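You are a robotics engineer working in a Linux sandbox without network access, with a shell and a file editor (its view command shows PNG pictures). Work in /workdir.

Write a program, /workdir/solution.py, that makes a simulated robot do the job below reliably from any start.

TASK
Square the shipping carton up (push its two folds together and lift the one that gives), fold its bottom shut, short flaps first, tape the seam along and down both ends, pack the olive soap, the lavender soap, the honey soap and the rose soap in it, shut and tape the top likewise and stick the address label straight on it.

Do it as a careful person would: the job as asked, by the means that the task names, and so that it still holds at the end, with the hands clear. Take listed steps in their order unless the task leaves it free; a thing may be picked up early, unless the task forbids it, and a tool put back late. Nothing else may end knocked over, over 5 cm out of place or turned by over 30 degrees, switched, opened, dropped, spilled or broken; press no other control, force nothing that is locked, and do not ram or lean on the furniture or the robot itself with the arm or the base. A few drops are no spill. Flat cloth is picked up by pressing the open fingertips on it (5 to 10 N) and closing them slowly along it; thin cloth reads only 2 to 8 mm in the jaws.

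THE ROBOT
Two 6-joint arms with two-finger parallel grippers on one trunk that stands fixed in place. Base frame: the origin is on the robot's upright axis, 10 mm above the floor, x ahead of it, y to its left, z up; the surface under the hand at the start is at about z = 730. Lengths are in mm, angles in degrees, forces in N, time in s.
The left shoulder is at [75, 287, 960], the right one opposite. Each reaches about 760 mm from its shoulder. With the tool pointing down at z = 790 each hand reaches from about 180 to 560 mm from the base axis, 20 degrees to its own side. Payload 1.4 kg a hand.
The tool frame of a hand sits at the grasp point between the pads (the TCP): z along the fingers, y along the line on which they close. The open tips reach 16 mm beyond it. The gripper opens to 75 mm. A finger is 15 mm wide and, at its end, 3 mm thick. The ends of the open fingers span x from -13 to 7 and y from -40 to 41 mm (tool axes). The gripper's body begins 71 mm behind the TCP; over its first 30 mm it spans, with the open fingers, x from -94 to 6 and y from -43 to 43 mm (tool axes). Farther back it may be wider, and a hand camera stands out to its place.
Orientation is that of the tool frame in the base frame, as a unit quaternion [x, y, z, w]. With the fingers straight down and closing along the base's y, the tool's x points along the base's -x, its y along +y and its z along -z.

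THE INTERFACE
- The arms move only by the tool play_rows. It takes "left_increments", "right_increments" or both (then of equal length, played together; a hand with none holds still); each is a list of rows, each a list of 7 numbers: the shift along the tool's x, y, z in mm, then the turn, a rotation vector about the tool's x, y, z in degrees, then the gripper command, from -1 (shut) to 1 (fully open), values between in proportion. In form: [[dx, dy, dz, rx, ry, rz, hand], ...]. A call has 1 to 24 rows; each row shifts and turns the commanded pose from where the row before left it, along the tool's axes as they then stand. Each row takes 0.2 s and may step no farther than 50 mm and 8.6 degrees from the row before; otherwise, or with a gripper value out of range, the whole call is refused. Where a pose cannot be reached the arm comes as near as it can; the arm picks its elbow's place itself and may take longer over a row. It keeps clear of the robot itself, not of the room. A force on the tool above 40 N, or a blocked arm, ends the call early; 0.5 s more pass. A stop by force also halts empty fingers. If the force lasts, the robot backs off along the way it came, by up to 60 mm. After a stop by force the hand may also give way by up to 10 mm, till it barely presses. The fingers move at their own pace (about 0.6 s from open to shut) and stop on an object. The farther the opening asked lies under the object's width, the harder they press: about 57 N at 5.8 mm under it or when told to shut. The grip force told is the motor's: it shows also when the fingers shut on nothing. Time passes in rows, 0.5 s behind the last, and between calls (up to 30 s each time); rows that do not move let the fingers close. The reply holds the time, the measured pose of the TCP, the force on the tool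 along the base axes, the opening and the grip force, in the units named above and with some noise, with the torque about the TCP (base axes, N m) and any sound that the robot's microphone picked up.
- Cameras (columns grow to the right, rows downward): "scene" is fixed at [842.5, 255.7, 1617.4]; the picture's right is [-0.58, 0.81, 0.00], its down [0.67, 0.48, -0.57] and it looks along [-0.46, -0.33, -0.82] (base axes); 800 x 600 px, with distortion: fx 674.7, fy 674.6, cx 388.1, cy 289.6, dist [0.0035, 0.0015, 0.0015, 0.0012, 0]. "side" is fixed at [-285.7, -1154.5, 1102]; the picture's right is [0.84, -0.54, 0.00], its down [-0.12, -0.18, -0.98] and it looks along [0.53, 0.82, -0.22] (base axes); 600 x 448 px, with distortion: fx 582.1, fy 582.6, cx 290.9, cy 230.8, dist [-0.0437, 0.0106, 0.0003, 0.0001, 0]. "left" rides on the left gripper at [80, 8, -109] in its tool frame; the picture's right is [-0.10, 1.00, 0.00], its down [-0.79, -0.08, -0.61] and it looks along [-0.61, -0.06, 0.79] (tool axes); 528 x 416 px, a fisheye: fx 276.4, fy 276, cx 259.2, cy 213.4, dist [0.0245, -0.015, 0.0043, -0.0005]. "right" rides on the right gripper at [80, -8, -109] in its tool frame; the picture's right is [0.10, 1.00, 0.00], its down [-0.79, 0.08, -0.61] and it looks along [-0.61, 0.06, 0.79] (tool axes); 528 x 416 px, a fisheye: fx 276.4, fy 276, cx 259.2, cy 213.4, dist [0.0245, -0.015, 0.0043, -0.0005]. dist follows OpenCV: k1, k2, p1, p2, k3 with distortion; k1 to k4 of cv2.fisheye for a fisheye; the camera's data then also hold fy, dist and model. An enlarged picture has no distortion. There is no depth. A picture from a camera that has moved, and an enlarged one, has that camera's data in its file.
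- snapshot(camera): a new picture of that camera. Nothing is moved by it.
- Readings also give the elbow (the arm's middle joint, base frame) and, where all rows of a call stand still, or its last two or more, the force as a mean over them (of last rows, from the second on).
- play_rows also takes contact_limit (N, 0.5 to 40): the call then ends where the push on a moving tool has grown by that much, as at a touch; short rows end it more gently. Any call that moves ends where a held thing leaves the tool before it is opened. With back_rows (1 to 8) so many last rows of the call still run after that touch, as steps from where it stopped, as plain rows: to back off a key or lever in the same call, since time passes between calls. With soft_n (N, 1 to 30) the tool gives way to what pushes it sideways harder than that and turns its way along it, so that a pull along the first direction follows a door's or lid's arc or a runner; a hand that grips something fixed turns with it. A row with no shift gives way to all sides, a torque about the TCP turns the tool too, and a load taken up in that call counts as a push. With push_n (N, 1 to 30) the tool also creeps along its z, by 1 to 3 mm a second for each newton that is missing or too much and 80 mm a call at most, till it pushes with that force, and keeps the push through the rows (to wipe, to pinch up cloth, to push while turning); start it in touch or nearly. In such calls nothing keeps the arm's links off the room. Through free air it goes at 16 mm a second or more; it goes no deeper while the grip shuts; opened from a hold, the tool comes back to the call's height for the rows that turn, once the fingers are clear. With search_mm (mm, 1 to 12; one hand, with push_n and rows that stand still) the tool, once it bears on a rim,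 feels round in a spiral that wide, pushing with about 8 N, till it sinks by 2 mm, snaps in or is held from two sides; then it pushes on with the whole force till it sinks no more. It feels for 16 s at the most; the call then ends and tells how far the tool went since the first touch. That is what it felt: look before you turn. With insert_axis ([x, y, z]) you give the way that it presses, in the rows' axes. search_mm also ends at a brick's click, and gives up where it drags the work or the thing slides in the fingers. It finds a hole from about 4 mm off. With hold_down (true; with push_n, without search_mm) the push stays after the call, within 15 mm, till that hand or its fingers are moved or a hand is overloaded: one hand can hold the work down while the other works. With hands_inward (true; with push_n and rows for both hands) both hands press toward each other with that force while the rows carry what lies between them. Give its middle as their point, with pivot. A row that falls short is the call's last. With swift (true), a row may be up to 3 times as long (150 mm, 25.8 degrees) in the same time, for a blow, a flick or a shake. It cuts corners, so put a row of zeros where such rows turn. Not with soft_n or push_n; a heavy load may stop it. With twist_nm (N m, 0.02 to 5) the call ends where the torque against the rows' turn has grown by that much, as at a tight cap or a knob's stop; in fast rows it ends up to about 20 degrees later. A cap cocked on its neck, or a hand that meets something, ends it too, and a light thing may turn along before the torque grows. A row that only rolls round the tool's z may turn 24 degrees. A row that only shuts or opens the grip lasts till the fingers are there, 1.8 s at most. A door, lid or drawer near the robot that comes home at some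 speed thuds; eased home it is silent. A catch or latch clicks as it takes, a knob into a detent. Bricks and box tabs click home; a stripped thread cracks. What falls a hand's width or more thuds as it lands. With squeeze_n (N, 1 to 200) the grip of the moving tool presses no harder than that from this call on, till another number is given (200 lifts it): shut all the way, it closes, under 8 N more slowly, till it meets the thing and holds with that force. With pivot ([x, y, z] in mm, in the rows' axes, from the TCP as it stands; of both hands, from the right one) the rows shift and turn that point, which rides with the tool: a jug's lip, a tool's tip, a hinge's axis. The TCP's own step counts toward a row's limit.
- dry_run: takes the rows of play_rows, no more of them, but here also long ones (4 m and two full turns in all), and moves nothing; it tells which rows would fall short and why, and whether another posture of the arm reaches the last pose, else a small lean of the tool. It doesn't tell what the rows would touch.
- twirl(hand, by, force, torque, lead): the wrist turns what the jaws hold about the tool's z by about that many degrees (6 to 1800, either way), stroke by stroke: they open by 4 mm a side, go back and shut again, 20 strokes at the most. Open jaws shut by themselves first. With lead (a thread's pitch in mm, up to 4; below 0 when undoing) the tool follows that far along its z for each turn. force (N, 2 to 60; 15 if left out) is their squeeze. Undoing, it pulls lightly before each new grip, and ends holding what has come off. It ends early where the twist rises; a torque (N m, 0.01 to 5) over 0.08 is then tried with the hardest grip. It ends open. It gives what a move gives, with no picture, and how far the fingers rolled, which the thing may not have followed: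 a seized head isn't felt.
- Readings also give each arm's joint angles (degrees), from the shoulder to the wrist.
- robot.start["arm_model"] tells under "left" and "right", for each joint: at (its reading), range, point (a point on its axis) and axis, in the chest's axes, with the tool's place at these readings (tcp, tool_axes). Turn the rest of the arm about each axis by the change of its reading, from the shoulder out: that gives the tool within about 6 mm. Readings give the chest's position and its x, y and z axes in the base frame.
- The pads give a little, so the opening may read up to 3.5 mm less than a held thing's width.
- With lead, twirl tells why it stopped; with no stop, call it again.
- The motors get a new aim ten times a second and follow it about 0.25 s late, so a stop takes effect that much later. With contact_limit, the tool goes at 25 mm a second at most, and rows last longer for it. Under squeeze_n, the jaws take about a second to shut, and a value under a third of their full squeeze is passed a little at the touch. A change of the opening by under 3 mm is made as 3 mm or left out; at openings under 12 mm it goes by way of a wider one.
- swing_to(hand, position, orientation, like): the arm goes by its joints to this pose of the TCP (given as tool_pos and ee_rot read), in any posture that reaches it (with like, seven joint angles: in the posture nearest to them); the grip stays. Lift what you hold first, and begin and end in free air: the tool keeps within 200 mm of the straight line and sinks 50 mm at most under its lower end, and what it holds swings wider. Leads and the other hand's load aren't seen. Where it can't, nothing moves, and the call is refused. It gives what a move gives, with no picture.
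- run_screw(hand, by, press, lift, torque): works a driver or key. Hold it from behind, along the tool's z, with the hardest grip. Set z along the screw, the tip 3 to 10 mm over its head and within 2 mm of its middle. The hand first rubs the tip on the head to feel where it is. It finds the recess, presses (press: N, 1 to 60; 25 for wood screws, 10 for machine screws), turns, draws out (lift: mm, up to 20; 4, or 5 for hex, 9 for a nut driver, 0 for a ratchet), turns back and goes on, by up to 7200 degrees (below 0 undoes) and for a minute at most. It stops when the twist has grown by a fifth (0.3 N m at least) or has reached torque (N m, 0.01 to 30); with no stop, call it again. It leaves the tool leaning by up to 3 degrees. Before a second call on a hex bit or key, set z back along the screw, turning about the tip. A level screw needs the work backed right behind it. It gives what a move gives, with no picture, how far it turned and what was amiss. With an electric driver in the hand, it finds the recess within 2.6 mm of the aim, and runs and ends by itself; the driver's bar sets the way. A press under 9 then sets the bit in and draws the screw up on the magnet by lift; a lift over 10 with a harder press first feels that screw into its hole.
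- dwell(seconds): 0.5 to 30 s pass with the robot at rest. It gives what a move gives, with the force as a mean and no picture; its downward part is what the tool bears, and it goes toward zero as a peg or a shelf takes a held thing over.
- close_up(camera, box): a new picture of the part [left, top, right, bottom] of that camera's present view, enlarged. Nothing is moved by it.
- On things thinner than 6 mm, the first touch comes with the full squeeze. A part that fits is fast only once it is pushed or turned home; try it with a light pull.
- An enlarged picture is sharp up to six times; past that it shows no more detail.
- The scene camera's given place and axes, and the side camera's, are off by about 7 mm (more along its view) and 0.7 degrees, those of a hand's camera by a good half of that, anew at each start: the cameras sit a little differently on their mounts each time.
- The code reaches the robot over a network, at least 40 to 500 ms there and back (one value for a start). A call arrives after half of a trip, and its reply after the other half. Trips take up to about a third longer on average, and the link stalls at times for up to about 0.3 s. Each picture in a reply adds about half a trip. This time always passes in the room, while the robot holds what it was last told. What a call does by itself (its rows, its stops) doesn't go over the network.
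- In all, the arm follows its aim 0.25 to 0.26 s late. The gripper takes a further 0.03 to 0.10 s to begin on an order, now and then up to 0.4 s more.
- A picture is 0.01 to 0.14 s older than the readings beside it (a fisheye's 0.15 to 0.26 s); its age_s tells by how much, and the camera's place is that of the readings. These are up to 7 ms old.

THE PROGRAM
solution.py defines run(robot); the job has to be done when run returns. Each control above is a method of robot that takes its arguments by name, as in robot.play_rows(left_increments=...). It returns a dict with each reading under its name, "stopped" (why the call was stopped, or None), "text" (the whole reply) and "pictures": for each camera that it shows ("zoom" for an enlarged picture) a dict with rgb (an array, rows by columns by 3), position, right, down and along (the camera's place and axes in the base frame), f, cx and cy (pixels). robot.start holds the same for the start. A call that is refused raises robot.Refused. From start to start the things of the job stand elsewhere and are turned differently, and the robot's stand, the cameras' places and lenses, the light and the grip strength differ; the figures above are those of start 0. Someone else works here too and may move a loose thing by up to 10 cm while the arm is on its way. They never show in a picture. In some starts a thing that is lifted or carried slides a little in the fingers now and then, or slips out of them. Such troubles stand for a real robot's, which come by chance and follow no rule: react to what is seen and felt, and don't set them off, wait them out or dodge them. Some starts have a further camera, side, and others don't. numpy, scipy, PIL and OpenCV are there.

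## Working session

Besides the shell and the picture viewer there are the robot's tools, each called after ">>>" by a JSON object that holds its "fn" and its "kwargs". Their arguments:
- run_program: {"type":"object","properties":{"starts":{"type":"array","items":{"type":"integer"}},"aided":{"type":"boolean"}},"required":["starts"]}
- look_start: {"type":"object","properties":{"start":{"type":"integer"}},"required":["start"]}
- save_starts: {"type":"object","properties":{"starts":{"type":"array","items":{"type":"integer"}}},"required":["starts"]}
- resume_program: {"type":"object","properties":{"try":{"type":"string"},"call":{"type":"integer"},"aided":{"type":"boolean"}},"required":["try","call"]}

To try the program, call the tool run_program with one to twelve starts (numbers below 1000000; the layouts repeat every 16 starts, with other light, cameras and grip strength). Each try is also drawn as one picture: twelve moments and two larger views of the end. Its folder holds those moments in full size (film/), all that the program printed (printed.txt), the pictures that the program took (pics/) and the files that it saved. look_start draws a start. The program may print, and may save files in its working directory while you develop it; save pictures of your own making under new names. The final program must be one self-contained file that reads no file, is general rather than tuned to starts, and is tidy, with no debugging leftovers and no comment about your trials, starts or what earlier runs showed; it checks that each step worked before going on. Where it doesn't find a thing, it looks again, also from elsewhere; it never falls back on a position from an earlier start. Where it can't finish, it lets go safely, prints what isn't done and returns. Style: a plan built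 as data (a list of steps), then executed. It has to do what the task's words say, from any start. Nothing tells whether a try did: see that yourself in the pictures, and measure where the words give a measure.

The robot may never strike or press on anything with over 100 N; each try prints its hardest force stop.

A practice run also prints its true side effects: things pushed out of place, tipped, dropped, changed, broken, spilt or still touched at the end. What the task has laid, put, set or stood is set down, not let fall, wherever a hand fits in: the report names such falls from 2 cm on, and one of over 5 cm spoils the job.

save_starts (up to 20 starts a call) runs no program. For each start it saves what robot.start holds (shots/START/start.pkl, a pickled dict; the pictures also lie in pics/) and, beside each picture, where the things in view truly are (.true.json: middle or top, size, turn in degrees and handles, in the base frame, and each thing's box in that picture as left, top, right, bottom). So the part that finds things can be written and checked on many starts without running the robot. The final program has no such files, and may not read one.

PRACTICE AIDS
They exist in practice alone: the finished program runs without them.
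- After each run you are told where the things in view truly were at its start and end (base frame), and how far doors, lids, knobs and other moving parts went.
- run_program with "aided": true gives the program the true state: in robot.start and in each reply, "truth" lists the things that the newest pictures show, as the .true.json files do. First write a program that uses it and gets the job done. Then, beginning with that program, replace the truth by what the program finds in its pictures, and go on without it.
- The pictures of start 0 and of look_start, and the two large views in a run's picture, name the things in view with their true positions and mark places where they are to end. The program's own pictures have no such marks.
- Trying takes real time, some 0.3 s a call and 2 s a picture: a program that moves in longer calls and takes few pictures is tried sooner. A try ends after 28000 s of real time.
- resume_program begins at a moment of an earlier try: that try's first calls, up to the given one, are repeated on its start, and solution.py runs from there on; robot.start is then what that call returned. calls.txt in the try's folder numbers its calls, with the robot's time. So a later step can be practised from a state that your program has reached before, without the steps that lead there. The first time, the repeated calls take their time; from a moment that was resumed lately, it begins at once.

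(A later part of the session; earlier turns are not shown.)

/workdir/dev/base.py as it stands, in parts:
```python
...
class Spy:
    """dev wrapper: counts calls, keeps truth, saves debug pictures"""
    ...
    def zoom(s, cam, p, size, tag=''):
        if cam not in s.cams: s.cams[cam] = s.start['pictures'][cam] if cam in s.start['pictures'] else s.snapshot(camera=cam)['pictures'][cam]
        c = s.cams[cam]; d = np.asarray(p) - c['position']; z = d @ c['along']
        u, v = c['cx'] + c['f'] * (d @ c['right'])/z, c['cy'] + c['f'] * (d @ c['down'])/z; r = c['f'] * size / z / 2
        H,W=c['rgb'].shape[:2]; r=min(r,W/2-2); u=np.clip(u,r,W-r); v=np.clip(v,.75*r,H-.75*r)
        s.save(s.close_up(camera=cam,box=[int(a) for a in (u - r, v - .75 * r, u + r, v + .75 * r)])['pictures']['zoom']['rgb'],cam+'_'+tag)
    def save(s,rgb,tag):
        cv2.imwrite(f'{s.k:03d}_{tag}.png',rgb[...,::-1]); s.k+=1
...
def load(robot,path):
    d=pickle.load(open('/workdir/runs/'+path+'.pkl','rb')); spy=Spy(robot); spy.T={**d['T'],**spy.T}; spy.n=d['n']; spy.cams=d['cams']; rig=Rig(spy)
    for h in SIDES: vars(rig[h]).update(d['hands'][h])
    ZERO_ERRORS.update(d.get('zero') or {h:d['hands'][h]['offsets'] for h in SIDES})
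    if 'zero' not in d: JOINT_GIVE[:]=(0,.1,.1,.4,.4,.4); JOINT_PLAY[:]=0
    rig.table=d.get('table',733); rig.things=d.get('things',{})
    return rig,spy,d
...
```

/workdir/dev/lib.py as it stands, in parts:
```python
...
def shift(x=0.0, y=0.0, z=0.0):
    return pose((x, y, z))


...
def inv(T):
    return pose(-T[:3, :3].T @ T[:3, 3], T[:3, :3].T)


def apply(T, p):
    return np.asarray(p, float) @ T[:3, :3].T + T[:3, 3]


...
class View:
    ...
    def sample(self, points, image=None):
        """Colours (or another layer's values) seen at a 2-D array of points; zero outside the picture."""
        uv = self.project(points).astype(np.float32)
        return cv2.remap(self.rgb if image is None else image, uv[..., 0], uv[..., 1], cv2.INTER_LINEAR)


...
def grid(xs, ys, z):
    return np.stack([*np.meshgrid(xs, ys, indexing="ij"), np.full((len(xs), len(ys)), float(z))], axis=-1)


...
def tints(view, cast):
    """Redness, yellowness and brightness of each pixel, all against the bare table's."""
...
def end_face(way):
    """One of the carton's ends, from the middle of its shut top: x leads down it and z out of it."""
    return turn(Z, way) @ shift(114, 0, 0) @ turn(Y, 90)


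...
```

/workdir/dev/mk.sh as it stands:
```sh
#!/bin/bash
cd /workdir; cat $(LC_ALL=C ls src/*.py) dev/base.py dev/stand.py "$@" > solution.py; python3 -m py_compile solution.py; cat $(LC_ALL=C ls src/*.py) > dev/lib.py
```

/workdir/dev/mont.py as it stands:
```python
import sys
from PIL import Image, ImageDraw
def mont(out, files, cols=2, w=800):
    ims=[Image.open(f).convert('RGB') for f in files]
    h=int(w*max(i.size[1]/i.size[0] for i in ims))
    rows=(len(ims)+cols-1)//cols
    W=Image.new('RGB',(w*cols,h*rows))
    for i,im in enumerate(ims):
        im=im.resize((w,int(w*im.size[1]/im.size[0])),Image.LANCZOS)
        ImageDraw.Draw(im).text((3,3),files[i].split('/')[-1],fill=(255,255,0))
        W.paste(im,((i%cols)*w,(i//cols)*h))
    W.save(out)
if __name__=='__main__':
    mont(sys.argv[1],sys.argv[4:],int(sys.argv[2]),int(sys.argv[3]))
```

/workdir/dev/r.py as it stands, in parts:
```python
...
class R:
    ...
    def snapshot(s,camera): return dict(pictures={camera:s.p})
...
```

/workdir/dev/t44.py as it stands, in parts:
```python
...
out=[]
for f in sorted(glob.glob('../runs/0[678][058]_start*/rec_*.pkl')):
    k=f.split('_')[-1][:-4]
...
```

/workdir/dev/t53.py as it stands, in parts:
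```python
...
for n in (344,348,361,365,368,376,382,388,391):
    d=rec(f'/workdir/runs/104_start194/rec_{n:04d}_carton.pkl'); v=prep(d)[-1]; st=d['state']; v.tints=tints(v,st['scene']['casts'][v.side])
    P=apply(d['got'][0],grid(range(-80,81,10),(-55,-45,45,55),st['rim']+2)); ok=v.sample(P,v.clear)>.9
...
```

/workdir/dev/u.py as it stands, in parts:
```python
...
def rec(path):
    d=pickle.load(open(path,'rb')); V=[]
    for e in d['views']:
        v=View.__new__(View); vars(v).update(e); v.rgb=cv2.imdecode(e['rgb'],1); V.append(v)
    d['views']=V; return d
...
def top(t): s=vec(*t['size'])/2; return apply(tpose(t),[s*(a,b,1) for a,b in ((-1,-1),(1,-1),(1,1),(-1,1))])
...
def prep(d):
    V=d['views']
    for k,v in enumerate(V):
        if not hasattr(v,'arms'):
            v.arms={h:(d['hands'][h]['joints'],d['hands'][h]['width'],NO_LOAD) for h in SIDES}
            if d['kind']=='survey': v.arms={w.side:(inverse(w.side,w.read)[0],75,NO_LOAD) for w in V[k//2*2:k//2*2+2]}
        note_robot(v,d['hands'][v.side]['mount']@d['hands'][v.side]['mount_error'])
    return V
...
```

```bash
cd /workdir && sed -n 31,50p dev/u.py | cut -c1-260; cat > dev/exp2.py <<'E'
def run(robot):
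    spy=Spy(robot); print('\n'.join(l for l in robot.start['text'].split('\n') if not any(w in l for w in('joint','elbow','chest')))[:900])
    spy.zoom('scene',(480,-160,850),380,'a')
    try: spy.zoom('side',(480,-160,850),380,'b')
    except Exception as e: print('no side')
    spy.save(spy.snapshot(camera='left')['pictures']['left']['rgb'],'l'); spy.save(spy.snapshot(camera='right')['pictures']['right']['rgb'],'r')
E
dev/mk.sh dev/exp2.py; cat > dev/s1.py <<'E'
from u import *
out=[]
for run in sorted(glob.glob('/workdir/runs/*_start*')):
    if int(run.split('/')[-1][:3])<80: continue
    fs=sorted(glob.glob(run+'/rec_*.pkl')); k=0
    while k<len(fs)-1:
        if fs[k].endswith('carton.pkl') and fs[k+1].endswith('tape.pkl'):
            try:
                first=prep(rec(fs[k])); groups={'seam':list(first),0:[],180:[]}; j=k+1
                while j<len(fs) and fs[j].endswith('tape.pkl'):
                    d=rec(fs[j]); st=d['state']; top=st['box']@shift(0,0,st['rim']+4); e=inv(top)@d['end']
                    groups['seam' if e[2,2]>.9 else 0 if e[0,3]>0 else 180]+=prep(d); j+=1
                R={}
                for g,vs in groups.items():
                    face=top if g=='seam' else top@end_face(g); along=np.arange(-100,101,5) if g=='seam' else np.arange(4,61,4)
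                    pts=apply(face,grid(along,(-50,-8,8,50),0)); rows=[]
                    for v in vs:
                        o=v.sample(pts,cv2.blur(v.tints[0]+v.tints[1],(3,3))); c=v.sample(pts,v.clear).min(1)>.9; b=v.sample(pts,cv2.blur(v.tints[2],(3,3)))
                        rows.append([np.where(c,o[:,1:3].min(1)-o[:,::3].mean(1),-np.inf),b[:,1:3].min(1)-b[:,::3].mean(1)])
                    R[g]=np.array(rows)
                out.append((fs[k].split('runs/')[1],st['rim'],R))
            except Exception as e: print(fs[k],repr(e)[:80])
        k+=1
pickle.dump(out,open('/tmp/seams.pkl','wb')); print(len(out))
E
cd dev && (timeout 900 python3 s1.py > /tmp/s1.txt 2>&1 &) ; sleep 20; cat /tmp/s1.txt
```

```text
def big(v,k=2): return cv2.resize(v.rgb[...,::-1],None,fx=k,fy=k,interpolation=cv2.INTER_CUBIC)
def mont(ims,cols,w=None,path='/workdir/dev/m.png'):
    if w: ims=[cv2.resize(i,(w,int(i.shape[0]*w/i.shape[1])),interpolation=cv2.INTER_AREA) for i in ims]
    H=max(i.shape[0] for i in ims); W=max(i.shape[1] for i in ims); o=np.zeros((H*-(-len(ims)//cols),W*cols,3),np.uint8)
    for k,i in enumerate(ims): o[k//cols*H:k//cols*H+i.shape[0],k%cols*W:k%cols*W+i.shape[1]]=i if i.ndim==3 else i[...,None]
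    cv2.imwrite(path,o)
def tpose(t): return pose(t['centre'],rotv(Z*t['yaw']))
def top(t): s=vec(*t['size'])/2; return apply(tpose(t),[s*(a,b,1) for a,b in ((-1,-1),(1,-1),(1,1),(-1,1))])
import types,time,warnings; warnings.simplefilter('ignore')
def prep(d):
    V=d['views']
    for k,v in enumerate(V):
        if not hasattr(v,'arms'):
            v.arms={h:(d['hands'][h]['joints'],d['hands'][h]['width'],NO_LOAD) for h in SIDES}
            if d['kind']=='survey': v.arms={w.side:(inverse(w.side,w.read)[0],75,NO_LOAD) for w in V[k//2*2:k//2*2+2]}
        note_robot(v,d['hands'][v.side]['mount']@d['hands'][v.side]['mount_error'])
    return V
def truths(d,T=None):
    T=T or d['allT']; o={}
    for n,t in T.items():
/workdir/runs/080_start112/rec_0285_carton.pkl AttributeError("'View' object has no attribute 'tints'")
/workdir/runs/080_start112/rec_0601_carton.pkl AttributeError("'View' object has no attribute 'tints'")
/workdir/runs/080_start114/rec_0335_carton.pkl AttributeError("'View' object has no attribute 'tints'")
/workdir/runs/080_start115/rec_0312_carton.pkl AttributeError("'View' object has no attribute 'tints'")
/workdir/runs/080_start115/rec_0636_carton.pkl AttributeError("'View' object has no attribute 'tints'")
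/workdir/runs/080_start116/rec_0403_carton.pkl AttributeError("'View' object has no attribute 'tints'")
/workdir/runs/080_start116/rec_0737_carton.pkl AttributeError("'View' object has no attribute 'tints'")
/workdir/runs/080_start117/rec_0433_carton.pkl AttributeError("'View' object has no attribute 'tints'")
/workdir/runs/080_start117/rec_0810_carton.pkl AttributeError("'View' object has no attribute 'tints'")
/workdir/runs/080_start119/rec_0314_carton.pkl AttributeError("'View' object has no attribute 'tints'")
/workdir/runs/080_start119/rec_0613_carton.pkl AttributeError("'View' object has no attribute 'tints'")
/workdir/runs/080_start123/rec_0282_carton.pkl AttributeError("'View' object has no attribute 'tints'")
/workdir/runs/080_start123/rec_0590_carton.pkl AttributeError("'View' object has no attribute 'tints'")
/workdir/runs/080_start124/rec_0299_carton.pkl AttributeError("'View' object has no attribute 'tints'")
/workdir/runs/080_start124/rec_0626_carton.pkl AttributeError("'View' object has no attribute 'tints'")
/workdir/runs/080_start125/rec_0293_carton.pkl AttributeError("'View' object has no attribute 'tints'")
/workdir/runs/080_start125/rec_0574_carton.pkl AttributeError("'View' object has no attribute 'tints'")
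/workdir/runs/085_start129/rec_0581_carton.pkl AttributeError("'View' object has no attribute 'tints'")
/workdir/runs/085_start129/rec_0894_carton.pkl AttributeError("'View' object has no attribute 'tints'")
/workdir/runs/085_start130/rec_0312_carton.pkl AttributeError("'View' object has no attribute 'tints'")
/workdir/runs/085_start130/rec_0599_carton.pkl AttributeError("'View' object has no attribute 'tints'")
/workdir/runs/085_start134/rec_0327_carton.pkl AttributeError("'View' object has no attribute 'tints'")
/workdir/runs/085_start134/rec_0638_carton.pkl AttributeError("'View' object has no attribute 'tints'")
/workdir/runs/085_start136/rec_0356_carton.pkl AttributeError("'View' object has no attribute 'tints'")
/workdir/runs/085_start136/rec_0743_carton.pkl AttributeError("'View' object has no attribute 'tints'")
/workdir/runs/085_start137/rec_0283_carton.pkl AttributeError("'View' object has no attribute 'tints'")
/workdir/runs/085_start141/rec_0321_carton.pkl AttributeError("'View' object has no attribute 'tints'")
/workdir/runs/085_start141/rec_0605_carton.pkl AttributeError("'View' object has no attribute 'tints'")
/workdir/runs/085_start142/rec_0330_carton.pkl AttributeError("'View' object has no attribute 'tints'")
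/workdir/runs/085_start142/rec_0617_carton.pkl AttributeError("'View' object has no attribute 'tints'")
/workdir/runs/089_start144/rec_0281_carton.pkl AttributeError("'View' object has no attribute 'tints'")
/workdir/runs/089_start144/rec_0643_carton.pkl AttributeError("'View' object has no attribute 'tints'")
/workdir/runs/089_start147/rec_0317_carton.pkl AttributeError("'View' object has no attribute 'tints'")
/workdir/runs/089_start147/rec_0643_carton.pkl AttributeError("'View' object has no attribute 'tints'")
/workdir/runs/089_start148/rec_0301_carton.pkl AttributeError("'View' object has no attribute 'tints'")
/workdir/runs/089_start148/rec_0591_carton.pkl AttributeError("'View' object has no attribute 'tints'")
/workdir/runs/089_start151/rec_0300_carton.pkl AttributeError("'View' object has no attribute 'tints'")
/workdir/runs/089_start151/rec_0619_carton.pkl AttributeError("'View' object has no attribute 'tints'")
/workdir/runs/089_start152/rec_0303_carton.pkl AttributeError("'View' object has no attribute 'tints'")
/workdir/runs/089_start152/rec_0615_carton.pkl AttributeError("'View' object has no attribute 'tints'")
/workdir/runs/089_start153/rec_0266_carton.pkl AttributeError("'View' object has no attribute 'tints'")
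/workdir/runs/089_start153/rec_0549_carton.pkl AttributeError("'View' object has no attribute 'tints'")
/workdir/runs/089_start154/rec_0310_carton.pkl AttributeError("'View' object has no attribute 'tints'")
/workdir/runs/089_start154/rec_0613_carton.pkl AttributeError("'View' object has no attribute 'tints'")
/workdir/runs/089_start155/rec_0291_carton.pkl AttributeError("'View' object has no attribute 'tints'")
/workdir/runs/089_start155/rec_0597_carton.pkl AttributeError("'View' object has no attribute 'tints'")
/workdir/runs/089_start156/rec_0297_carton.pkl AttributeError("'View' object has no attribute 'tints'")
/workdir/runs/089_start156/rec_0599_carton.pkl AttributeError("'View' object has no attribute 'tints'")
/workdir/runs/089_start157/rec_0324_carton.pkl AttributeError("'View' object has no attribute 'tints'")
/workdir/runs/089_start157/rec_0611_carton.pkl AttributeError("'View' object has no attribute 'tints'")
/workdir/runs/089_start159/rec_0324_carton.pkl AttributeError("'View' object has no attribute 'tints'")
/workdir/runs/089_start159/rec_0620_carton.pkl AttributeError("'View' object has no attribute 'tints'")
/workdir/runs/095_start173/rec_0336_carton.pkl AttributeError("'View' object has no attribute 'tints'")
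/workdir/runs/095_start173/rec_0618_carton.pkl AttributeError("'View' object has no attribute 'tints'")
/workdir/runs/101_start169/rec_0285_carton.pkl AttributeError("'View' object has no attribute 'tints'")
/workdir/runs/101_start169/rec_0654_carton.pkl AttributeError("'View' object has no attribute 'tints'")
/workdir/runs/101_start170/rec_0309_carton.pkl AttributeError("'View' object has no attribute 'tints'")
/workdir/runs/101_start170/rec_0631_carton.pkl AttributeError("'View' object has no attribute 'tints'")
/workdir/runs/101_start171/rec_0310_carton.pkl AttributeError("'View' object has no attribute 'tints'")
/workdir/runs/101_start171/rec_0642_carton.pkl AttributeError("'View' object has no attribute 'tints'")
/workdir/runs/101_start172/rec_0318_carton.pkl AttributeError("'View' object has no attribute 'tints'")
/workdir/runs/101_start172/rec_0349_carton.pkl AttributeError("'View' object has no attribute 'tints'")
/workdir/runs/101_start172/rec_0387_carton.pkl AttributeError("'View' object has no attribute 'tints'")
/workdir/runs/101_start172/rec_0420_carton.pkl AttributeError("'View' object has no attribute 'tints'")
/workdir/runs/101_start172/rec_0458_carton.pkl AttributeError("'View' object has no attribute 'tints'")
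/workdir/runs/101_start172/rec_0498_carton.pkl AttributeError("'View' object has no attribute 'tints'")
/workdir/runs/101_start172/rec_0536_carton.pkl AttributeError("'View' object has no attribute 'tints'")
/workdir/runs/101_start172/rec_0569_carton.pkl AttributeError("'View' object has no attribute 'tints'")
/workdir/runs/101_start177/rec_0344_carton.pkl AttributeError("'View' object has no attribute 'tints'")
/workdir/runs/101_start177/rec_0643_carton.pkl AttributeError("'View' object has no attribute 'tints'")
/workdir/runs/101_start178/rec_0313_carton.pkl AttributeError("'View' object has no attribute 'tints'")
/workdir/runs/101_start178/rec_0599_carton.pkl AttributeError("'View' object has no attribute 'tints'")
/workdir/runs/101_start180/rec_0311_carton.pkl AttributeError("'View' object has no attribute 'tints'")
/workdir/runs/101_start181/rec_0409_carton.pkl AttributeError("'View' object has no attribute 'tints'")
/workdir/runs/101_start181/rec_0779_carton.pkl AttributeError("'View' object has no attribute 'tints'")
/workdir/runs/101_start182/rec_0338_carton.pkl AttributeError("'View' object has no attribute 'tints'")
/workdir/runs/101_start182/rec_0664_carton.pkl AttributeError("'View' object has no attribute 'tints'")
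/workdir/runs/101_start189/rec_0331_carton.pkl AttributeError("'View' object has no attribute 'tints'")
/workdir/runs/101_start189/rec_0614_carton.pkl AttributeError("'View' object has no attribute 'tints'")
/workdir/runs/101_start190/rec_0321_carton.pkl AttributeError("'View' object has no attribute 'tints'")
/workdir/runs/101_start190/rec_0636_carton.pkl AttributeError("'View' object has no attribute 'tints'")
/workdir/runs/101_start191/rec_0318_carton.pkl AttributeError("'View' object has no attribute 'tints'")
/workdir/runs/101_start191/rec_0637_carton.pkl AttributeError("'View' object has no attribute 'tints'")
/workdir/runs/103_start172/rec_0317_carton.pkl AttributeError("'View' object has no attribute 'tints'")
/workdir/runs/104_start192/rec_0271_carton.pkl AttributeError("'View' object has no attribute 'tints'")
/workdir/runs/104_start192/rec_0573_carton.pkl AttributeError("'View' object has no attribute 'tints'")
/workdir/runs/104_start193/rec_0401_carton.pkl AttributeError("'View' object has no attribute 'tints'")
/workdir/runs/104_start193/rec_0717_carton.pkl AttributeError("'View' object has no attribute 'tints'")
/workdir/runs/104_start194/rec_0321_carton.pkl AttributeError("'View' object has no attribute 'tints'")
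/workdir/runs/104_start195/rec_0322_carton.pkl AttributeError("'View' object has no attribute 'tints'")
/workdir/runs/104_start195/rec_0724_carton.pkl AttributeError("'View' object has no attribute 'tints'")
/workdir/runs/104_start196/rec_0397_carton.pkl AttributeError("'View' object has no attribute 'tints'")
/workdir/runs/104_start196/rec_0696_carton.pkl AttributeError("'View' object has no attribute 'tints'")
/workdir/runs/104_start197/rec_0499_carton.pkl AttributeError("'View' object has no attribute 'tints'")
/workdir/runs/104_start198/rec_0329_carton.pkl AttributeError("'View' object has no attribute 'tints'")
/workdir/runs/104_start198/rec_0656_carton.pkl AttributeError("'View' object has no attribute 'tints'")
/workdir/runs/104_start199/rec_0287_carton.pkl AttributeError("'View' object has no attribute 'tints'")
/workdir/runs/104_start199/rec_0624_carton.pkl AttributeError("'View' object has no attribute 'tints'")
/workdir/runs/104_start200/rec_0339_carton.pkl AttributeError("'View' object has no attribute 'tints'")
/workdir/runs/104_start200/rec_0633_carton.pkl AttributeError("'View' object has no attribute 'tints'")
/workdir/runs/104_start201/rec_0284_carton.pkl AttributeError("'View' object has no attribute 'tints'")
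/workdir/runs/104_start201/rec_0628_carton.pkl AttributeError("'View' object has no attribute 'tints'")
/workdir/runs/104_start202/rec_0353_carton.pkl AttributeError("'View' object has no attribute 'tints'")
/workdir/runs/104_start202/rec_0442_carton.pkl AttributeError("'View' object has no attribute 'tints'")
/workdir/runs/104_start202/rec_0770_carton.pkl AttributeError("'View' object has no attribute 'tints'")
/workdir/runs/104_start204/rec_0301_carton.pkl AttributeError("'View' object has no attribute 'tints'")
/workdir/runs/104_start204/rec_0604_carton.pkl AttributeError("'View' object has no attribute 'tints'")
/workdir/runs/105_start203/rec_0294_carton.pkl AttributeError("'View' object has no attribute 'tints'")
/workdir/runs/105_start203/rec_0609_carton.pkl AttributeError("'View' object has no attribute 'tints'")
/workdir/runs/105_start205/rec_0331_carton.pkl AttributeError("'View' object has no attribute 'tints'")
/workdir/runs/105_start205/rec_0646_carton.pkl AttributeError("'View' object has no attribute 'tints'")
/workdir/runs/105_start206/rec_0340_carton.pkl AttributeError("'View' object has no attribute 'tints'")
/workdir/runs/105_start206/rec_0668_carton.pkl AttributeError("'View' object has no attribute 'tints'")
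/workdir/runs/105_start207/rec_0370_carton.pkl AttributeError("'View' object has no attribute 'tints'")
/workdir/runs/105_start207/rec_0726_carton.pkl AttributeError("'View' object has no attribute 'tints'")
/workdir/runs/105_start208/rec_0283_carton.pkl AttributeError("'View' object has no attribute 'tints'")
/workdir/runs/105_start208/rec_0611_carton.pkl AttributeError("'View' object has no attribute 'tints'")
/workdir/runs/105_start210/rec_0312_carton.pkl AttributeError("'View' object has no attribute 'tints'")
/workdir/runs/105_start210/rec_0594_carton.pkl AttributeError("'View' object has no attribute 'tints'")
/workdir/runs/105_start211/rec_0329_carton.pkl AttributeError("'View' object has no attribute 'tints'")
/workdir/runs/105_start211/rec_0629_carton.pkl AttributeError("'View' object has no attribute 'tints'")
/workdir/runs/105_start213/rec_0357_carton.pkl AttributeError("'View' object has no attribute 'tints'")
/workdir/runs/105_start213/rec_0683_carton.pkl AttributeError("'View' object has no attribute 'tints'")
/workdir/runs/105_start215/rec_0301_carton.pkl AttributeError("'View' object has no attribute 'tints'")
/workdir/runs/105_start215/rec_0602_carton.pkl AttributeError("'View' object has no attribute 'tints'")
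/workdir/runs/105_start216/rec_0343_carton.pkl AttributeError("'View' object has no attribute 'tints'")
/workdir/runs/105_start216/rec_0639_carton.pkl AttributeError("'View' object has no attribute 'tints'")
/workdir/runs/105_start217/rec_0283_carton.pkl AttributeError("'View' object has no attribute 'tints'")
/workdir/runs/105_start217/rec_0567_carton.pkl AttributeError("'View' object has no attribute 'tints'")
/workdir/runs/106_start209/rec_0330_carton.pkl AttributeError("'View' object has no attribute 'tints'")
/workdir/runs/106_start209/rec_0618_carton.pkl AttributeError("'View' object has no attribute 'tints'")
/workdir/runs/106_start212/rec_0474_carton.pkl AttributeError("'View' object has no attribute 'tints'")
/workdir/runs/106_start212/rec_0804_carton.pkl AttributeError("'View' object has no attribute 'tints'")
/workdir/runs/106_start214/rec_0351_carton.pkl AttributeError("'View' object has no attribute 'tints'")
/workdir/runs/106_start214/rec_0648_carton.pkl AttributeError("'View' object has no attribute 'tints'")
/workdir/runs/106_start218/rec_0303_carton.pkl AttributeError("'View' object has no attribute 'tints'")
/workdir/runs/106_start218/rec_0609_carton.pkl AttributeError("'View' object has no attribute 'tints'")
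/workdir/runs/106_start220/rec_0319_carton.pkl AttributeError("'View' object has no attribute 'tints'")
/workdir/runs/106_start220/rec_0750_carton.pkl AttributeError("'View' object has no attribute 'tints'")
/workdir/runs/106_start221/rec_0395_carton.pkl AttributeError("'View' object has no attribute 'tints'")
/workdir/runs/106_start221/rec_0725_carton.pkl AttributeError("'View' object has no attribute 'tints'")
/workdir/runs/106_start222/rec_0331_carton.pkl AttributeError("'View' object has no attribute 'tints'")
/workdir/runs/106_start222/rec_0632_carton.pkl AttributeError("'View' object has no attribute 'tints'")
/workdir/runs/106_start223/rec_0359_carton.pkl AttributeError("'View' object has no attribute 'tints'")
/workdir/runs/106_start223/rec_0643_carton.pkl AttributeError("'View' object has no attribute 'tints'")
/workdir/runs/106_start226/rec_0317_carton.pkl AttributeError("'View' object has no attribute 'tints'")
/workdir/runs/106_start226/rec_0599_carton.pkl AttributeError("'View' object has no attribute 'tints'")
/workdir/runs/106_start229/rec_0364_carton.pkl AttributeError("'View' object has no attribute 'tints'")
/workdir/runs/106_start229/rec_0751_carton.pkl AttributeError("'View' object has no attribute 'tints'")
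/workdir/runs/106_start231/rec_0280_carton.pkl AttributeError("'View' object has no attribute 'tints'")
/workdir/runs/106_start231/rec_0583_carton.pkl AttributeError("'View' object has no attribute 'tints'")
/workdir/runs/106_start236/rec_0301_carton.pkl AttributeError("'View' object has no attribute 'tints'")
/workdir/runs/106_start236/rec_0659_carton.pkl AttributeError("'View' object has no attribute 'tints'")
/workdir/runs/108_start241/rec_0305_carton.pkl AttributeError("'View' object has no attribute 'tints'")
/workdir/runs/108_start241/rec_0583_carton.pkl AttributeError("'View' object has no attribute 'tints'")
/workdir/runs/108_start245/rec_0357_carton.pkl AttributeError("'View' object has no attribute 'tints'")
/workdir/runs/108_start251/rec_0288_carton.pkl AttributeError("'View' object has no attribute 'tints'")
/workdir/runs/108_start251/rec_0576_carton.pkl AttributeError("'View' object has no attribute 'tints'")
0
```

```bash
cd /workdir/dev && sed -i 's/^                    for v in vs:$/                    for v in vs:\n                        v.tints=tints(v,(0,0))/' s1.py && (timeout 900 python3 s1.py > /tmp/s1.txt 2>&1 &) ; cd /workdir; dev/mk.sh dev/exp2.py; tail -3 solution.py | cut -c1-100
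```

```text
    try: spy.zoom('side',(480,-160,850),380,'b')
    except Exception as e: print('no side')
    spy.save(spy.snapshot(camera='left')['pictures']['left']['rgb'],'l'); spy.save(spy.snapshot(came
```

>>> {"fn": "resume_program", "kwargs": {"try": "113_start274", "call": 534}}

```text
start 274: the program ran to its end; ended at 955 s after 6 calls; force stops 0; side effects: so carton back top is still touched; so carton front top is still touched; so gun is still touched; picture: runs/114_start274/film.png
truly, at the start (base frame, mm): shipping carton middle [495.0, -113.0, 732.0], turned -82.0 degrees; olive soap middle [378.0, 62.0, 747.0], turned 11.0 degrees; shipping carton inside top [456.0, -119.0, 809.0], turned -82.0 degrees; lavender soap middle [336.0, 229.0, 747.0], turned -124.0 degrees; honey soap middle [502.0, 80.0, 747.0], turned 4.0 degrees; rose soap middle [489.0, 169.0, 747.0], turned 10.0 degrees; address label middle [604.0, 130.0, 806.0], turned -82.0 degrees; shipping carton left bottom flap middle [411.0, -90.0, 739.0], turned to 0.0 degrees (shut 90.0, open 0.0); shipping carton front bottom flap middle [412.0, -125.0, 732.0], turned to 0.0 degrees (shut 90.0, open 0.0); shipping carton left wall middle [490.0, -78.0, 739.0], turned to 2.0 degrees (shut 90.0, open 0.0); shipping carton back bottom flap middle [434.0, -274.0, 742.0], turned to 0.0 degrees (shut 90.0, open 0.0); shipping carton right bottom flap middle [443.0, -308.0, 735.0], turned to -0.0 degrees (shut 90.0, open 0.0); shipping carton back wall middle [517.0, -261.0, 742.0], turned to 178.0 degrees (shut 90.0, open 0.0); shipping carton left top flap middle [569.0, -67.0, 739.0], turned to 0.0 degrees (shut 90.0, open 0.0); shipping carton front top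 flap middle [578.0, -101.0, 732.0], turned to 0.0 degrees (shut 90.0, open 0.0); shipping carton right wall middle [522.0, -296.0, 735.0], turned to 2.0 degrees (shut 90.0, open 0.0)
truly, at the end (base frame, mm): shipping carton middle [538.0, -105.0, 778.0], turned -51.0 degrees; address label middle [604.0, 130.0, 806.0], turned -82.0 degrees; shipping carton left top flap middle [433.0, -97.0, 820.0], turned to 90.0 degrees (shut 90.0, open 0.0); shipping carton left wall middle [408.0, -68.0, 778.0], turned to 88.9 degrees (shut 90.0, open 0.0); red tape gun middle [495.0, -177.0, 987.0], turned -68.0 degrees; shipping carton back top flap middle [450.0, -180.0, 823.0], turned to 90.3 degrees (shut 90.0, open 0.0); shipping carton front top flap middle [508.0, -129.0, 823.0], turned to 90.3 degrees (shut 90.0, open 0.0); shipping carton back wall middle [420.0, -204.0, 778.0], turned to 91.1 degrees (shut 90.0, open 0.0); shipping carton back bottom flap middle [450.0, -180.0, 732.0], turned to 90.0 degrees (shut 90.0, open 0.0); shipping carton right top flap middle [525.0, -212.0, 820.0], turned to 90.0 degrees (shut 90.0, open 0.0); shipping carton right wall middle [549.0, -241.0, 778.0], turned to 88.9 degrees (shut 90.0, open 0.0); label feeder middle [641.0, 136.0, 768.0], turned -82.0 degrees
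truly, parts that move: shipping carton left bottom flap turns from 90 (shut) to 0 (open) degrees: 0 at the start, 0 to 127.5 on the way, 89.7 at the end; shipping carton front bottom flap turns from 90 (shut) to 0 (open) degrees: 0 at the start, -1.9 to 90.3 on the way, 90 at the end; shipping carton left wall turns from 90 (shut) to 0 (open) degrees: 2 at the start, 2 to 134.4 on the way, 88.9 at the end; shipping carton back bottom flap turns from 90 (shut) to 0 (open) degrees: 0 at the start, -3.6 to 90.3 on the way, 90 at the end; shipping carton right bottom flap turns from 90 (shut) to 0 (open) degrees: -0 at the start, -0 to 124.8 on the way, 89.7 at the end; shipping carton back wall turns from 90 (shut) to 0 (open) degrees: 178 at the start, 45.6 to 178 on the way, 91.1 at the end; shipping carton left top flap turns from 90 (shut) to 0 (open) degrees: 0 at the start, 0 to 100.9 on the way, 90 at the end; shipping carton front top flap turns from 90 (shut) to 0 (open) degrees: 0 at the start, -1.5 to 90.3 on the way, 90.3 at the end
time_s: 954.2
left_tool_pos: [410.2, -74.1, 824.8]
left_ee_rot: [0.393, 0.87, -0.127, 0.269]
left_wrist_force: [3.7, 0.3, 29.5]
left_moment: [-0.33, 0.0, -0.03]
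left_gripper_width: 63.3
left_finger_force: 0.0
right_tool_pos: [474.7, -149.3, 1041.0]
right_ee_rot: [-0.345, 0.747, 0.075, 0.563]
right_wrist_force: [2.3, -0.4, 1.9]
right_moment: [-0.08, -0.06, 0.06]
right_gripper_width: 21.7
right_finger_force: 59.2
heard: rip
```

```bash
cd /workdir && cp old/clean_113.py solution.py; ls runs/114_start274/*.png; python3 dev/mont.py dev/m1.png 3 560 runs/114_start274/00*.png runs/113_start274/pics/{573,581,602}_right.png; tail -3 /tmp/s1.txt; grep -n "^def see_held_gun" -A28 src/g_gun.py; grep -n "^def lean" -A16 src/*.py | cut -d- -f3- | cut -c1-170; grep -n "^ROLLER\|^GUN_GRASP\|ROLLER," src/g_gun.py src/dd_things.py
```

```text
runs/114_start274/000_scene_a.png
runs/114_start274/001_side_b.png
runs/114_start274/002_l.png
runs/114_start274/003_r.png
runs/114_start274/film.png
158
63:def see_held_gun(job):
64-    """See how the gun sits in the fingers; tells whether that is still much as it was taken."""
65-    hand = job.rig["right"]
66-    check(hand.width > 15, "the tape gun is not in the fingers")
67-    view = job.look("right")
68-    seat = gun_seat(view, view.place @ inv(hand.mount @ hand.mount_error))
69-    if seat is not None:
70-        hold_gun(hand, seat)
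71-    job.gun_amiss = seat is None or hand.width > 27 or sum(apart(inv(seat), GUN_GRASP)) > 28
72-    return not job.gun_amiss
73-
74-
75-def fallen_gun(scene, views, middle):
76-    """The pose of the gun near a point, however it lies, and the shares of its outline that speak for and against it."""
77-    layers = [scene.layers("gun", views, look, middle) for look, _ in GUN_LOOKS]
78-    layers[0] = [np.maximum(layer, evidence(view, red_look)) for view, layer in zip(views, layers[0])]  # nothing else is so red
79-    windows = [(Window(view, layer, middle, 300), np.array([corners(solid) for solid in solids]))
80-               for own, (_, solids) in zip(layers, GUN_LOOKS) for view, layer in zip(views, own)]
81-
82-    def inside(gun):
83-        return np.concatenate([[0]] + [window.cover(apply(gun, parts), [apply(gun, GUN_PLATE)]) for window, parts in windows])
84-
85-    def likeness(gun):
86-        return inside(gun).sum()
87-
88-    guns = []
89-    for stance in GUN_STANCES:
90-        stance = pose(-apply(stance, GUN_MIDDLE) * (1, 1, 0)) @ stance
91-        shapes = [([np.maximum(layer, -0.2) for layer in own], moved(solids, stance)) for own, (_, solids) in zip(layers, GUN_LOOKS)]
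src/a_kin.py:211:def leaned(side, q, loads):
    """The joint angles to ask for so that the soft joints rest at q while the tool exerts forces at points of its own."""
    frames = chain(side, q)
    turning = np.einsum("j...ab,jb->j...a", frames[:6, ..., :3, :3], JOINT_AXES)
    torque = sum((np.cross(turning, frames[6, ..., :3, :] @ (*at, 1) - frames[:6, ..., :3, 3]) * force).sum(-1) for force, at in loads)
    return q + np.degrees(np.moveaxis(torque, 0, -1) / 1000 / JOINT_STIFFNESS)


src/a_kin.py:219:def lean(side, T, loads):
    q = leaned(side, inverse(side, T)[0], loads)
    q[4] = np.clip(q[4], -89, 89)
    return forward(side, q)

src/eb_square.py:18:def leaning(out, tilt, across, stops, pitches):
    """Ways along some x and z of a fingertip that closes across a fold, the hand leaning away from the carton."""
    return np.array([[touching(vec(x, 0, z), rotv(X * pitch) @ axes(-out * sn(tilt) - Z * cs(tilt), way * out), (0, way * across, 16))
                      for x, z in stops] for pitch in pitches for way in (1, -1)])


src/eb_square.py:24:def leaning_dislike(ways):
    return 20 * np.abs(ways[:, 0, 1, 2])


def lift_ways(shear):
    """The outer one of the open fingers comes down beside the fold and leads it round."""
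    x, z = 120 + 150 * cs(shear), 150 * sn(shear) - 5
    return leaning(X, 20, 39, [(x, z + 60), (x, z + 14), (x, z), (x - 3, z + 9 - 6 * sn(shear))]
                   + [(102 + 150 * cs(a), 4 + 150 * sn(a)) for a in (*(max(a, shear) for _, a in LIFT), *BEND)], (0, -8, 8))


HOLD_WAYS = leaning(-X, 28, 3, ((-135, 60), (-124, 14), (-124, 0), (-118, 1)), (0, -8, 8, 16))
LIFT_WAYS = lift_ways(2)


def tipped(angle, back, half=TUBE_HALF):
    """The lying carton on its way up onto its far end, drawn back so that it comes to stand short of where it lay."""
src/g_gun.py:5:ROLLER, GUN_MIDDLE = vec(220, -33, 29), vec(100, 10, 27)  # in the gun's frame
src/g_gun.py:18:GUN_GRASP = pose((32, 0, 25), rotv(Y * -20) @ axes(-Z, -Y))
src/g_gun.py:25:    holds += [(ROLLER, Z, 6)] + [(ROLLER + up * Z, level(a), 8 + abs(a - 35) / 10) for up in (-12, 12) for a in range(-10, 111, 15)]
```

View /workdir/dev/m1.png

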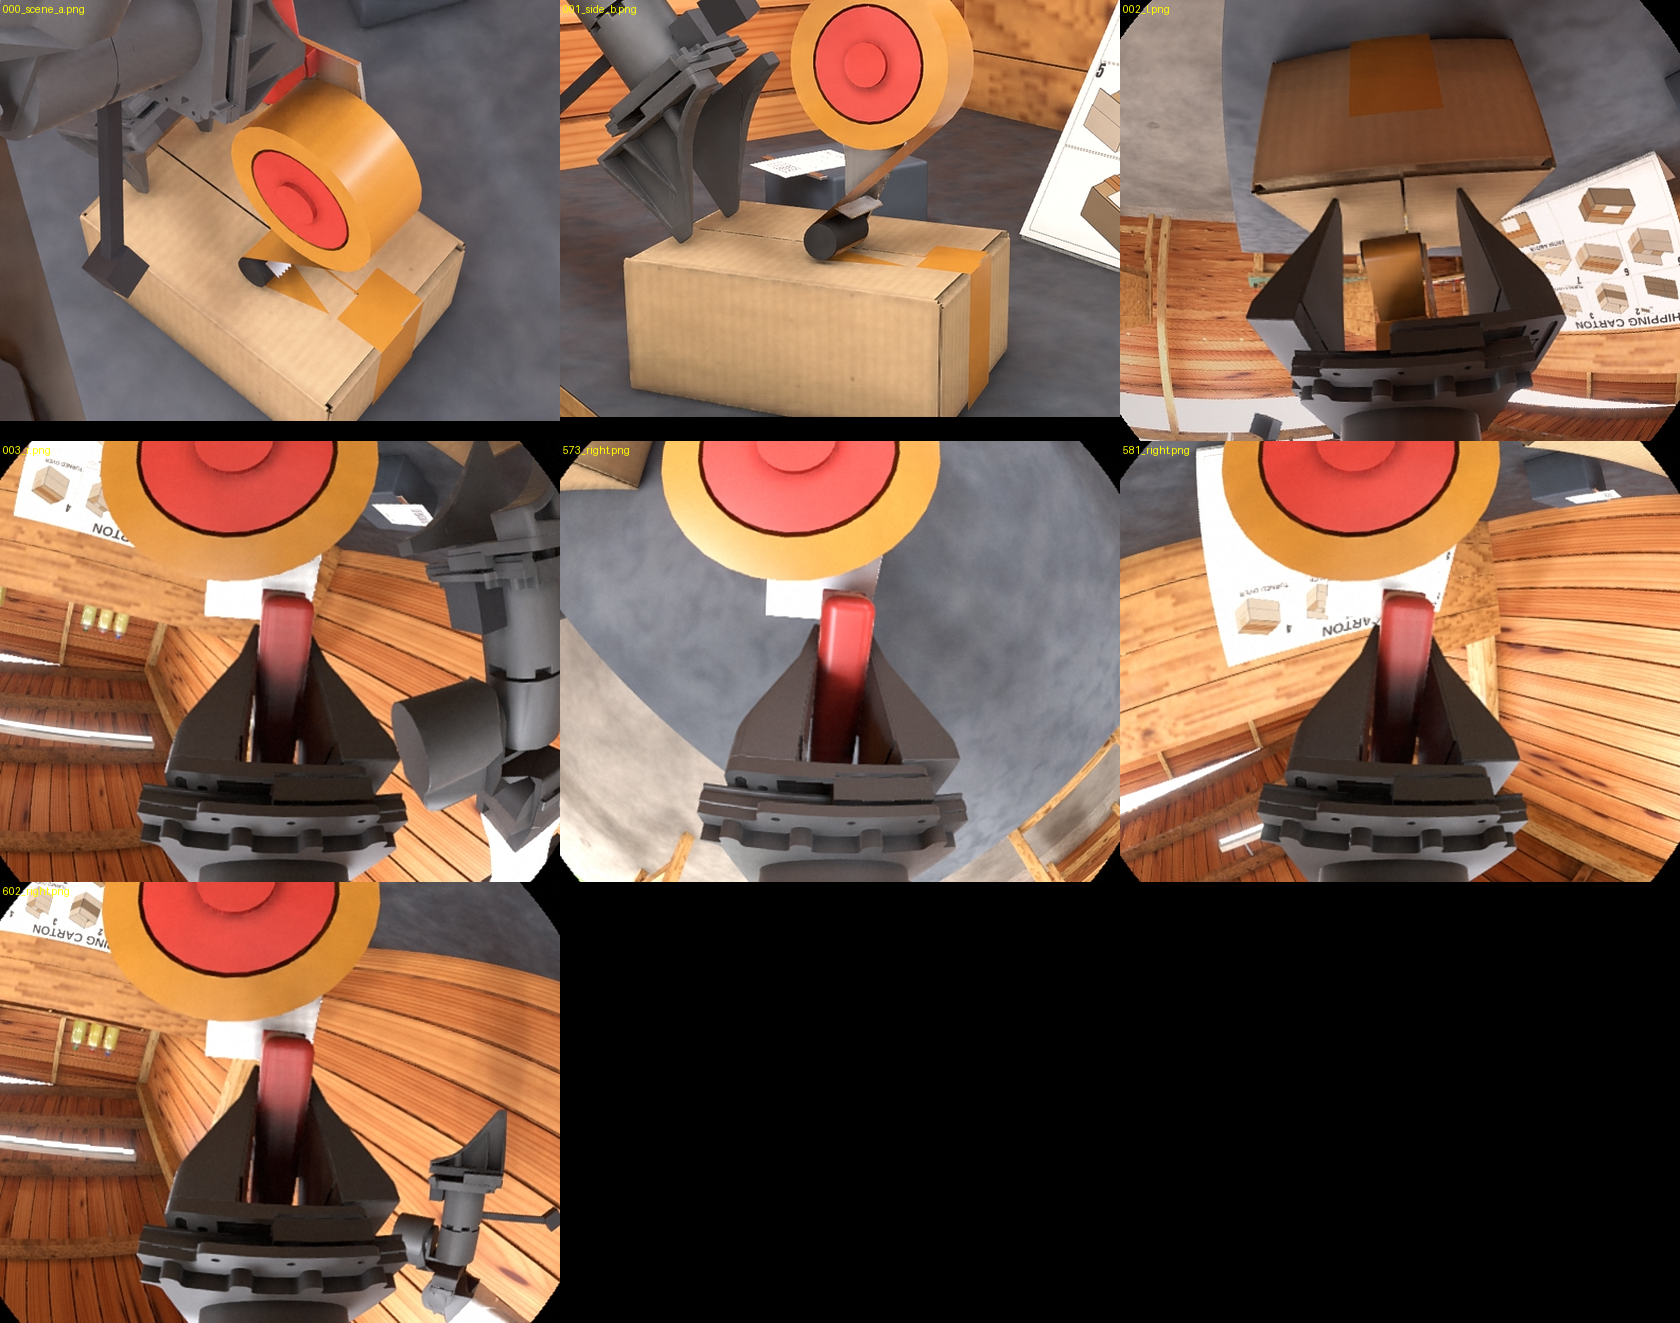

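```bash
cd /workdir; cmp solution.py old/clean_113.py && echo same113; cat > dev/s2.py <<'E'
import glob,re
from PIL import Image, ImageDraw
T=[]
for d in sorted(glob.glob('/workdir/runs/10[456]_start*')):
    fs=sorted(glob.glob(d+'/*_scene_roll.png')); L=open(d+'/log.txt').read()
    ys=re.findall(r'roller (\S+) at 10,12,15',L)
    if 'tape the top' in L and len(ys)>=2:
        al=sorted(glob.glob(d+'/*_scene_*.png')); k=max(i for i,f in enumerate(al) if 'both' in f)
        r=[f for f in al[k:] if 'roll' in f]
        if len(r)==3: T.append((r[1],ys[-1]))
T=T[:18]; W=Image.new('RGB',(1800,3*225))
for i,(f,y) in enumerate(T):
    im=Image.open(f).convert('RGB'); w,h=im.size; im=im.crop((int(w*.28),int(h*.28),int(w*.72),int(h*.72))).resize((300,225),Image.LANCZOS)
    ImageDraw.Draw(im).text((3,3),f.split('/')[-2][-3:]+' '+y,fill=(0,255,0)); W.paste(im,(i%6*300,i//6*225))
W.save('/workdir/dev/m1.png'); print(len(T))
E
python3 dev/s2.py; cat > dev/s3.py <<'E'
import pickle,numpy as np
np.set_printoptions(linewidth=250)
D=pickle.load(open('/tmp/seams.pkl','rb')); n=0; e=0; depth=[]
I=lambda a:' '.join('--' if not np.isfinite(v) else f'{int(round(100*v)):2d}' for v in a)
for f,rim,R in D:
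    s=R['seam'][:,0].max(0)[::4]
    if (s<=0.1).any(): n+=1; print(f[:21],rim,len(R['seam']),I(s),'| b',I(R['seam'][0,1,::4]))
print(n,'of',len(D))
for g in (0,180):
    A=np.array([R[g][:,0].max(0) for f,rim,R in D if len(R[g]) and rim>120]); print(g,len(A),'share>0.1 by depth 4..60',I((A>0.1).mean(0)))
E
python3 dev/s3.py
```

```text
same113
18
080_start112/rec_0601 95.0 1 -- 82 81 83 83 84 83 83 83 82 82 | b 31 -16 -16 -15 -16 -17 -17 -15 -17 -18 -17
080_start115/rec_0312 167.0 1 76 74 73 70 68 69 66 60 53 45 -- | b -17 -18 -18 -15 -13 -16 -22 -20 -15 -9 -9
080_start115/rec_0636 95.0 1 -- 82 82 83 82 82 82 83 83 82 -- | b -14 -17 -19 -19 -18 -17 -15 -17 -18 -15 -16
080_start116/rec_0403 167.0 1 84 82 82 80 74 67 55 41 27 13  5 | b -14 -17 -19 -19 -16 -14 -15 -11 -6 -1  2
080_start116/rec_0737 95.0 1 84 83 83 83 81 80 75 69 58 43 -- | b -16 -16 -18 -17 -16 -18 -18 -15 -13 -10  3
080_start123/rec_0590 95.0 1 -- 83 81 82 82 83 82 84 84 84 -- | b -8 -17 -16 -16 -15 -16 -15 -17 -17 -14 -15
085_start129/rec_0581 167.0 1 -- -- 84 83 85 84 84 85 85 84 84 | b -13 -16 -18 -18 -17 -15 -16 -18 -20 -19 -18
085_start134/rec_0638 95.0 1 -- 80 79 79 79 79 80 82 83 82 81 | b -7 -15 -16 -16 -15 -15 -16 -18 -18 -15 -16
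085_start141/rec_0605 95.0 1 -- 79 80 82 81 82 81 80 81 81 -- | b -5 -13 -15 -15 -14 -17 -16 -15 -15 -14 -15
085_start142/rec_0330 167.0 1 65 66 65 60 52 44 35 26 20 12  9 | b -14 -16 -17 -18 -17 -16 -15 -13 -9 -4 -1
089_start144/rec_0281 167.0 1 82 81 81 81 81 80 80 80 78 74 -- | b -15 -18 -18 -17 -17 -15 -17 -18 -18 -19 -16
089_start144/rec_0643 95.0 1 81 79 81 80 79 78 78 77 76 71 -- | b -17 -16 -18 -18 -15 -16 -18 -17 -20 -17 -14
089_start147/rec_0643 95.0 1 -- 82 81 82 80 81 83 82 81 80 -- | b -16 -19 -19 -19 -17 -15 -15 -16 -18 -14 -15
089_start148/rec_0591 95.0 1 -- 84 85 86 84 83 83 82 80 73 65 | b 24 -18 -20 -20 -19 -18 -16 -18 -20 -18 -19
089_start151/rec_0300 167.0 1 68 66 63 62 61 56 52 42 30 15 -- | b -16 -17 -17 -15 -16 -13 -16 -15 -11 -3  5
089_start151/rec_0619 95.0 1 75 73 74 78 78 80 78 76 73 73 -- | b -15 -13 -16 -16 -18 -17 -16 -16 -14 -16 -16
089_start152/rec_0303 167.0 1 80 77 74 72 68 62 56 48 39 32 -- | b -17 -17 -14 -14 -20 -19 -17 -12 -8 -9 -7
089_start156/rec_0599 95.0 4 73 82  1  2 83 83 83 84 84 83 83 | b  3 -17  0  0 -17 -17 -16 -17 -17 -18 -19
089_start159/rec_0620 95.0 1 84 -- 82 83 83 83 82 82 82 81 80 | b -16 -15 -18 -17 -16 -17 -16 -17 -16 -15 -17
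101_start177/rec_0643 95.0 1 -- 82 81 81 79 79 82 82 81 83 84 | b 22 -16 -15 -16 -14 -15 -17 -16 -15 -15 -18
101_start180/rec_0311 167.0 1 74 73 69 65 60 52 42 33 23 13  5 | b -14 -16 -14 -15 -15 -14 -15 -12 -9 -4  1
101_start181/rec_0409 167.0 1 85 83 85 84 82 86 85 81 81 78 -- | b -16 -18 -16 -15 -15 -19 -20 -18 -18 -15 -13
101_start181/rec_0779 95.0 1 -- 83 80 81 82 81 82 84 84 84 83 | b  6 -19 -17 -19 -16 -18 -16 -19 -21 -18 -17
101_start182/rec_0664 95.0 1 -- 80 79 81 81 81 82 83 83 82 -- | b -8 -15 -17 -18 -18 -18 -17 -19 -17 -16 -18
101_start190/rec_0321 167.0 1 74 78 83 78 74 68 59 49 34 18  5 | b -16 -18 -20 -19 -16 -15 -14 -12 -10 -5  4
101_start190/rec_0636 95.0 1 -- 79 80 80 82 81 81 83 82 82 82 | b 29 -15 -16 -18 -18 -18 -17 -17 -18 -19 -19
104_start193/rec_0717 95.0 1 -- 81 81 78 79 80 80 80 81 81 81 | b -12 -18 -18 -15 -12 -13 -14 -17 -15 -16 -17
104_start195/rec_0322 167.0 1 73 73 75 73 72 73 73 76 82 76 -- | b -9 -16 -18 -17 -16 -17 -17 -18 -21 -22 -20
104_start195/rec_0724 95.0 1 -- 81 78 74 74 73 73 75 76 73 -- | b  5 -19 -17 -18 -16 -16 -15 -16 -20 -17 -14
104_start198/rec_0656 95.0 1 -- 68 68 69 69 69 69 72 73 72 72 | b -14 -14 -16 -16 -15 -16 -16 -17 -16 -14 -17
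104_start199/rec_0287 167.0 1 70 71 70 67 60 53 47 39 29 19  9 | b -16 -18 -19 -17 -14 -11 -14 -12 -11 -9 -4
104_start202/rec_0442 167.0 1 72 72 72 73 73 73 72 71 71 71 -- | b -13 -15 -15 -17 -16 -17 -17 -17 -18 -19 -21
104_start202/rec_0770 95.0 1 76 78 80 81 78 78 76 75 75 71 -- | b -16 -17 -18 -19 -16 -16 -16 -16 -19 -18 -18
105_start203/rec_0609 95.0 1 -- 75 76 77 77 77 76 76 78 78 77 | b 25 -15 -16 -17 -17 -16 -15 -15 -17 -19 -18
105_start206/rec_0340 167.0 1 79 81 80 81 82 84 83 83 83 84 -- | b -15 -17 -18 -19 -21 -18 -20 -18 -19 -20 14
105_start206/rec_0668 95.0 1 -- 71 70 73 73 75 77 80 77 79 -- | b -10 -15 -15 -16 -16 -15 -16 -16 -16 -17 -17
105_start207/rec_0726 95.0 1 -- 81 81 82 81 82 81 82 82 80 -- | b -9 -19 -18 -19 -17 -16 -15 -18 -19 -15 -14
105_start208/rec_0611 95.0 1 -- 81 81 82 82 82 83 82 80 81 79 | b 15 -16 -17 -17 -16 -16 -19 -17 -16 -17 -18
105_start210/rec_0312 167.0 1 65 67 66 65 65 63 67 68 66 65 -- | b -12 -15 -15 -15 -17 -17 -18 -20 -19 -19 -21
105_start210/rec_0594 95.0 1 80 77 78 78 79 80 79 77 70 70 -- | b -15 -15 -16 -18 -17 -17 -17 -18 -16 -13 -14
105_start211/rec_0329 167.0 1 78 80 82 80 81 79 76 74 72 70 -- | b -16 -17 -18 -18 -19 -19 -17 -15 -17 -17 -17
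105_start216/rec_0639 95.0 1 81 79 80 80 79 78 79 78 76 74 -- | b -19 -17 -18 -19 -16 -17 -17 -18 -17 -14 -16
106_start212/rec_0804 95.0 1 -- 84 84 84 84 83 83 82 81 75 70 | b 14 -17 -18 -18 -17 -16 -17 -17 -18 -17 -17
106_start214/rec_0648 95.0 1 -- -- 78 79 79 80 79 81 81 80 82 | b -14 18 -16 -15 -15 -15 -15 -17 -17 -14 -18
106_start218/rec_0609 95.0 1 74 74 73 74 72 68 64 58 47 28  8 | b -16 -16 -17 -19 -19 -16 -15 -14 -12 -8 -1
106_start222/rec_0331 167.0 1 75 77 77 80 82 83 84 84 83 82 -- | b -14 -17 -16 -18 -18 -17 -20 -19 -19 -18 -18
106_start223/rec_0643 95.0 1 -- 81 82 82 81 81 82 82 83 81 -- | b -12 -18 -18 -16 -15 -13 -15 -15 -15 -15 -17
106_start226/rec_0317 167.0 1 53 53 55 53 56 56 58 56 52 50 -- | b -12 -14 -15 -13 -16 -17 -17 -19 -18 -18 -18
106_start229/rec_0751 95.0 1 68 70 70 72 73 73 75 74 72 71 -- | b -15 -16 -18 -18 -18 -17 -18 -15 -14 -13 -16
106_start236/rec_0659 95.0 1 84 81 83 82 81 82 82 81 80 76 -- | b -18 -18 -18 -19 -18 -17 -17 -17 -19 -17 -15
108_start251/rec_0288 167.0 1 67 66 68 70 70 70 70 67 67 69 -- | b -14 -16 -17 -17 -17 -16 -18 -16 -17 -17 -18
51 of 158
0 87 share>0.1 by depth 4..60 94 97 99 99 100 100 100 100 100 100 100 100 98 94 92
180 87 share>0.1 by depth 4..60 79 90 90 90 90 90 90 90 90 90 90 90 90 90 89
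```

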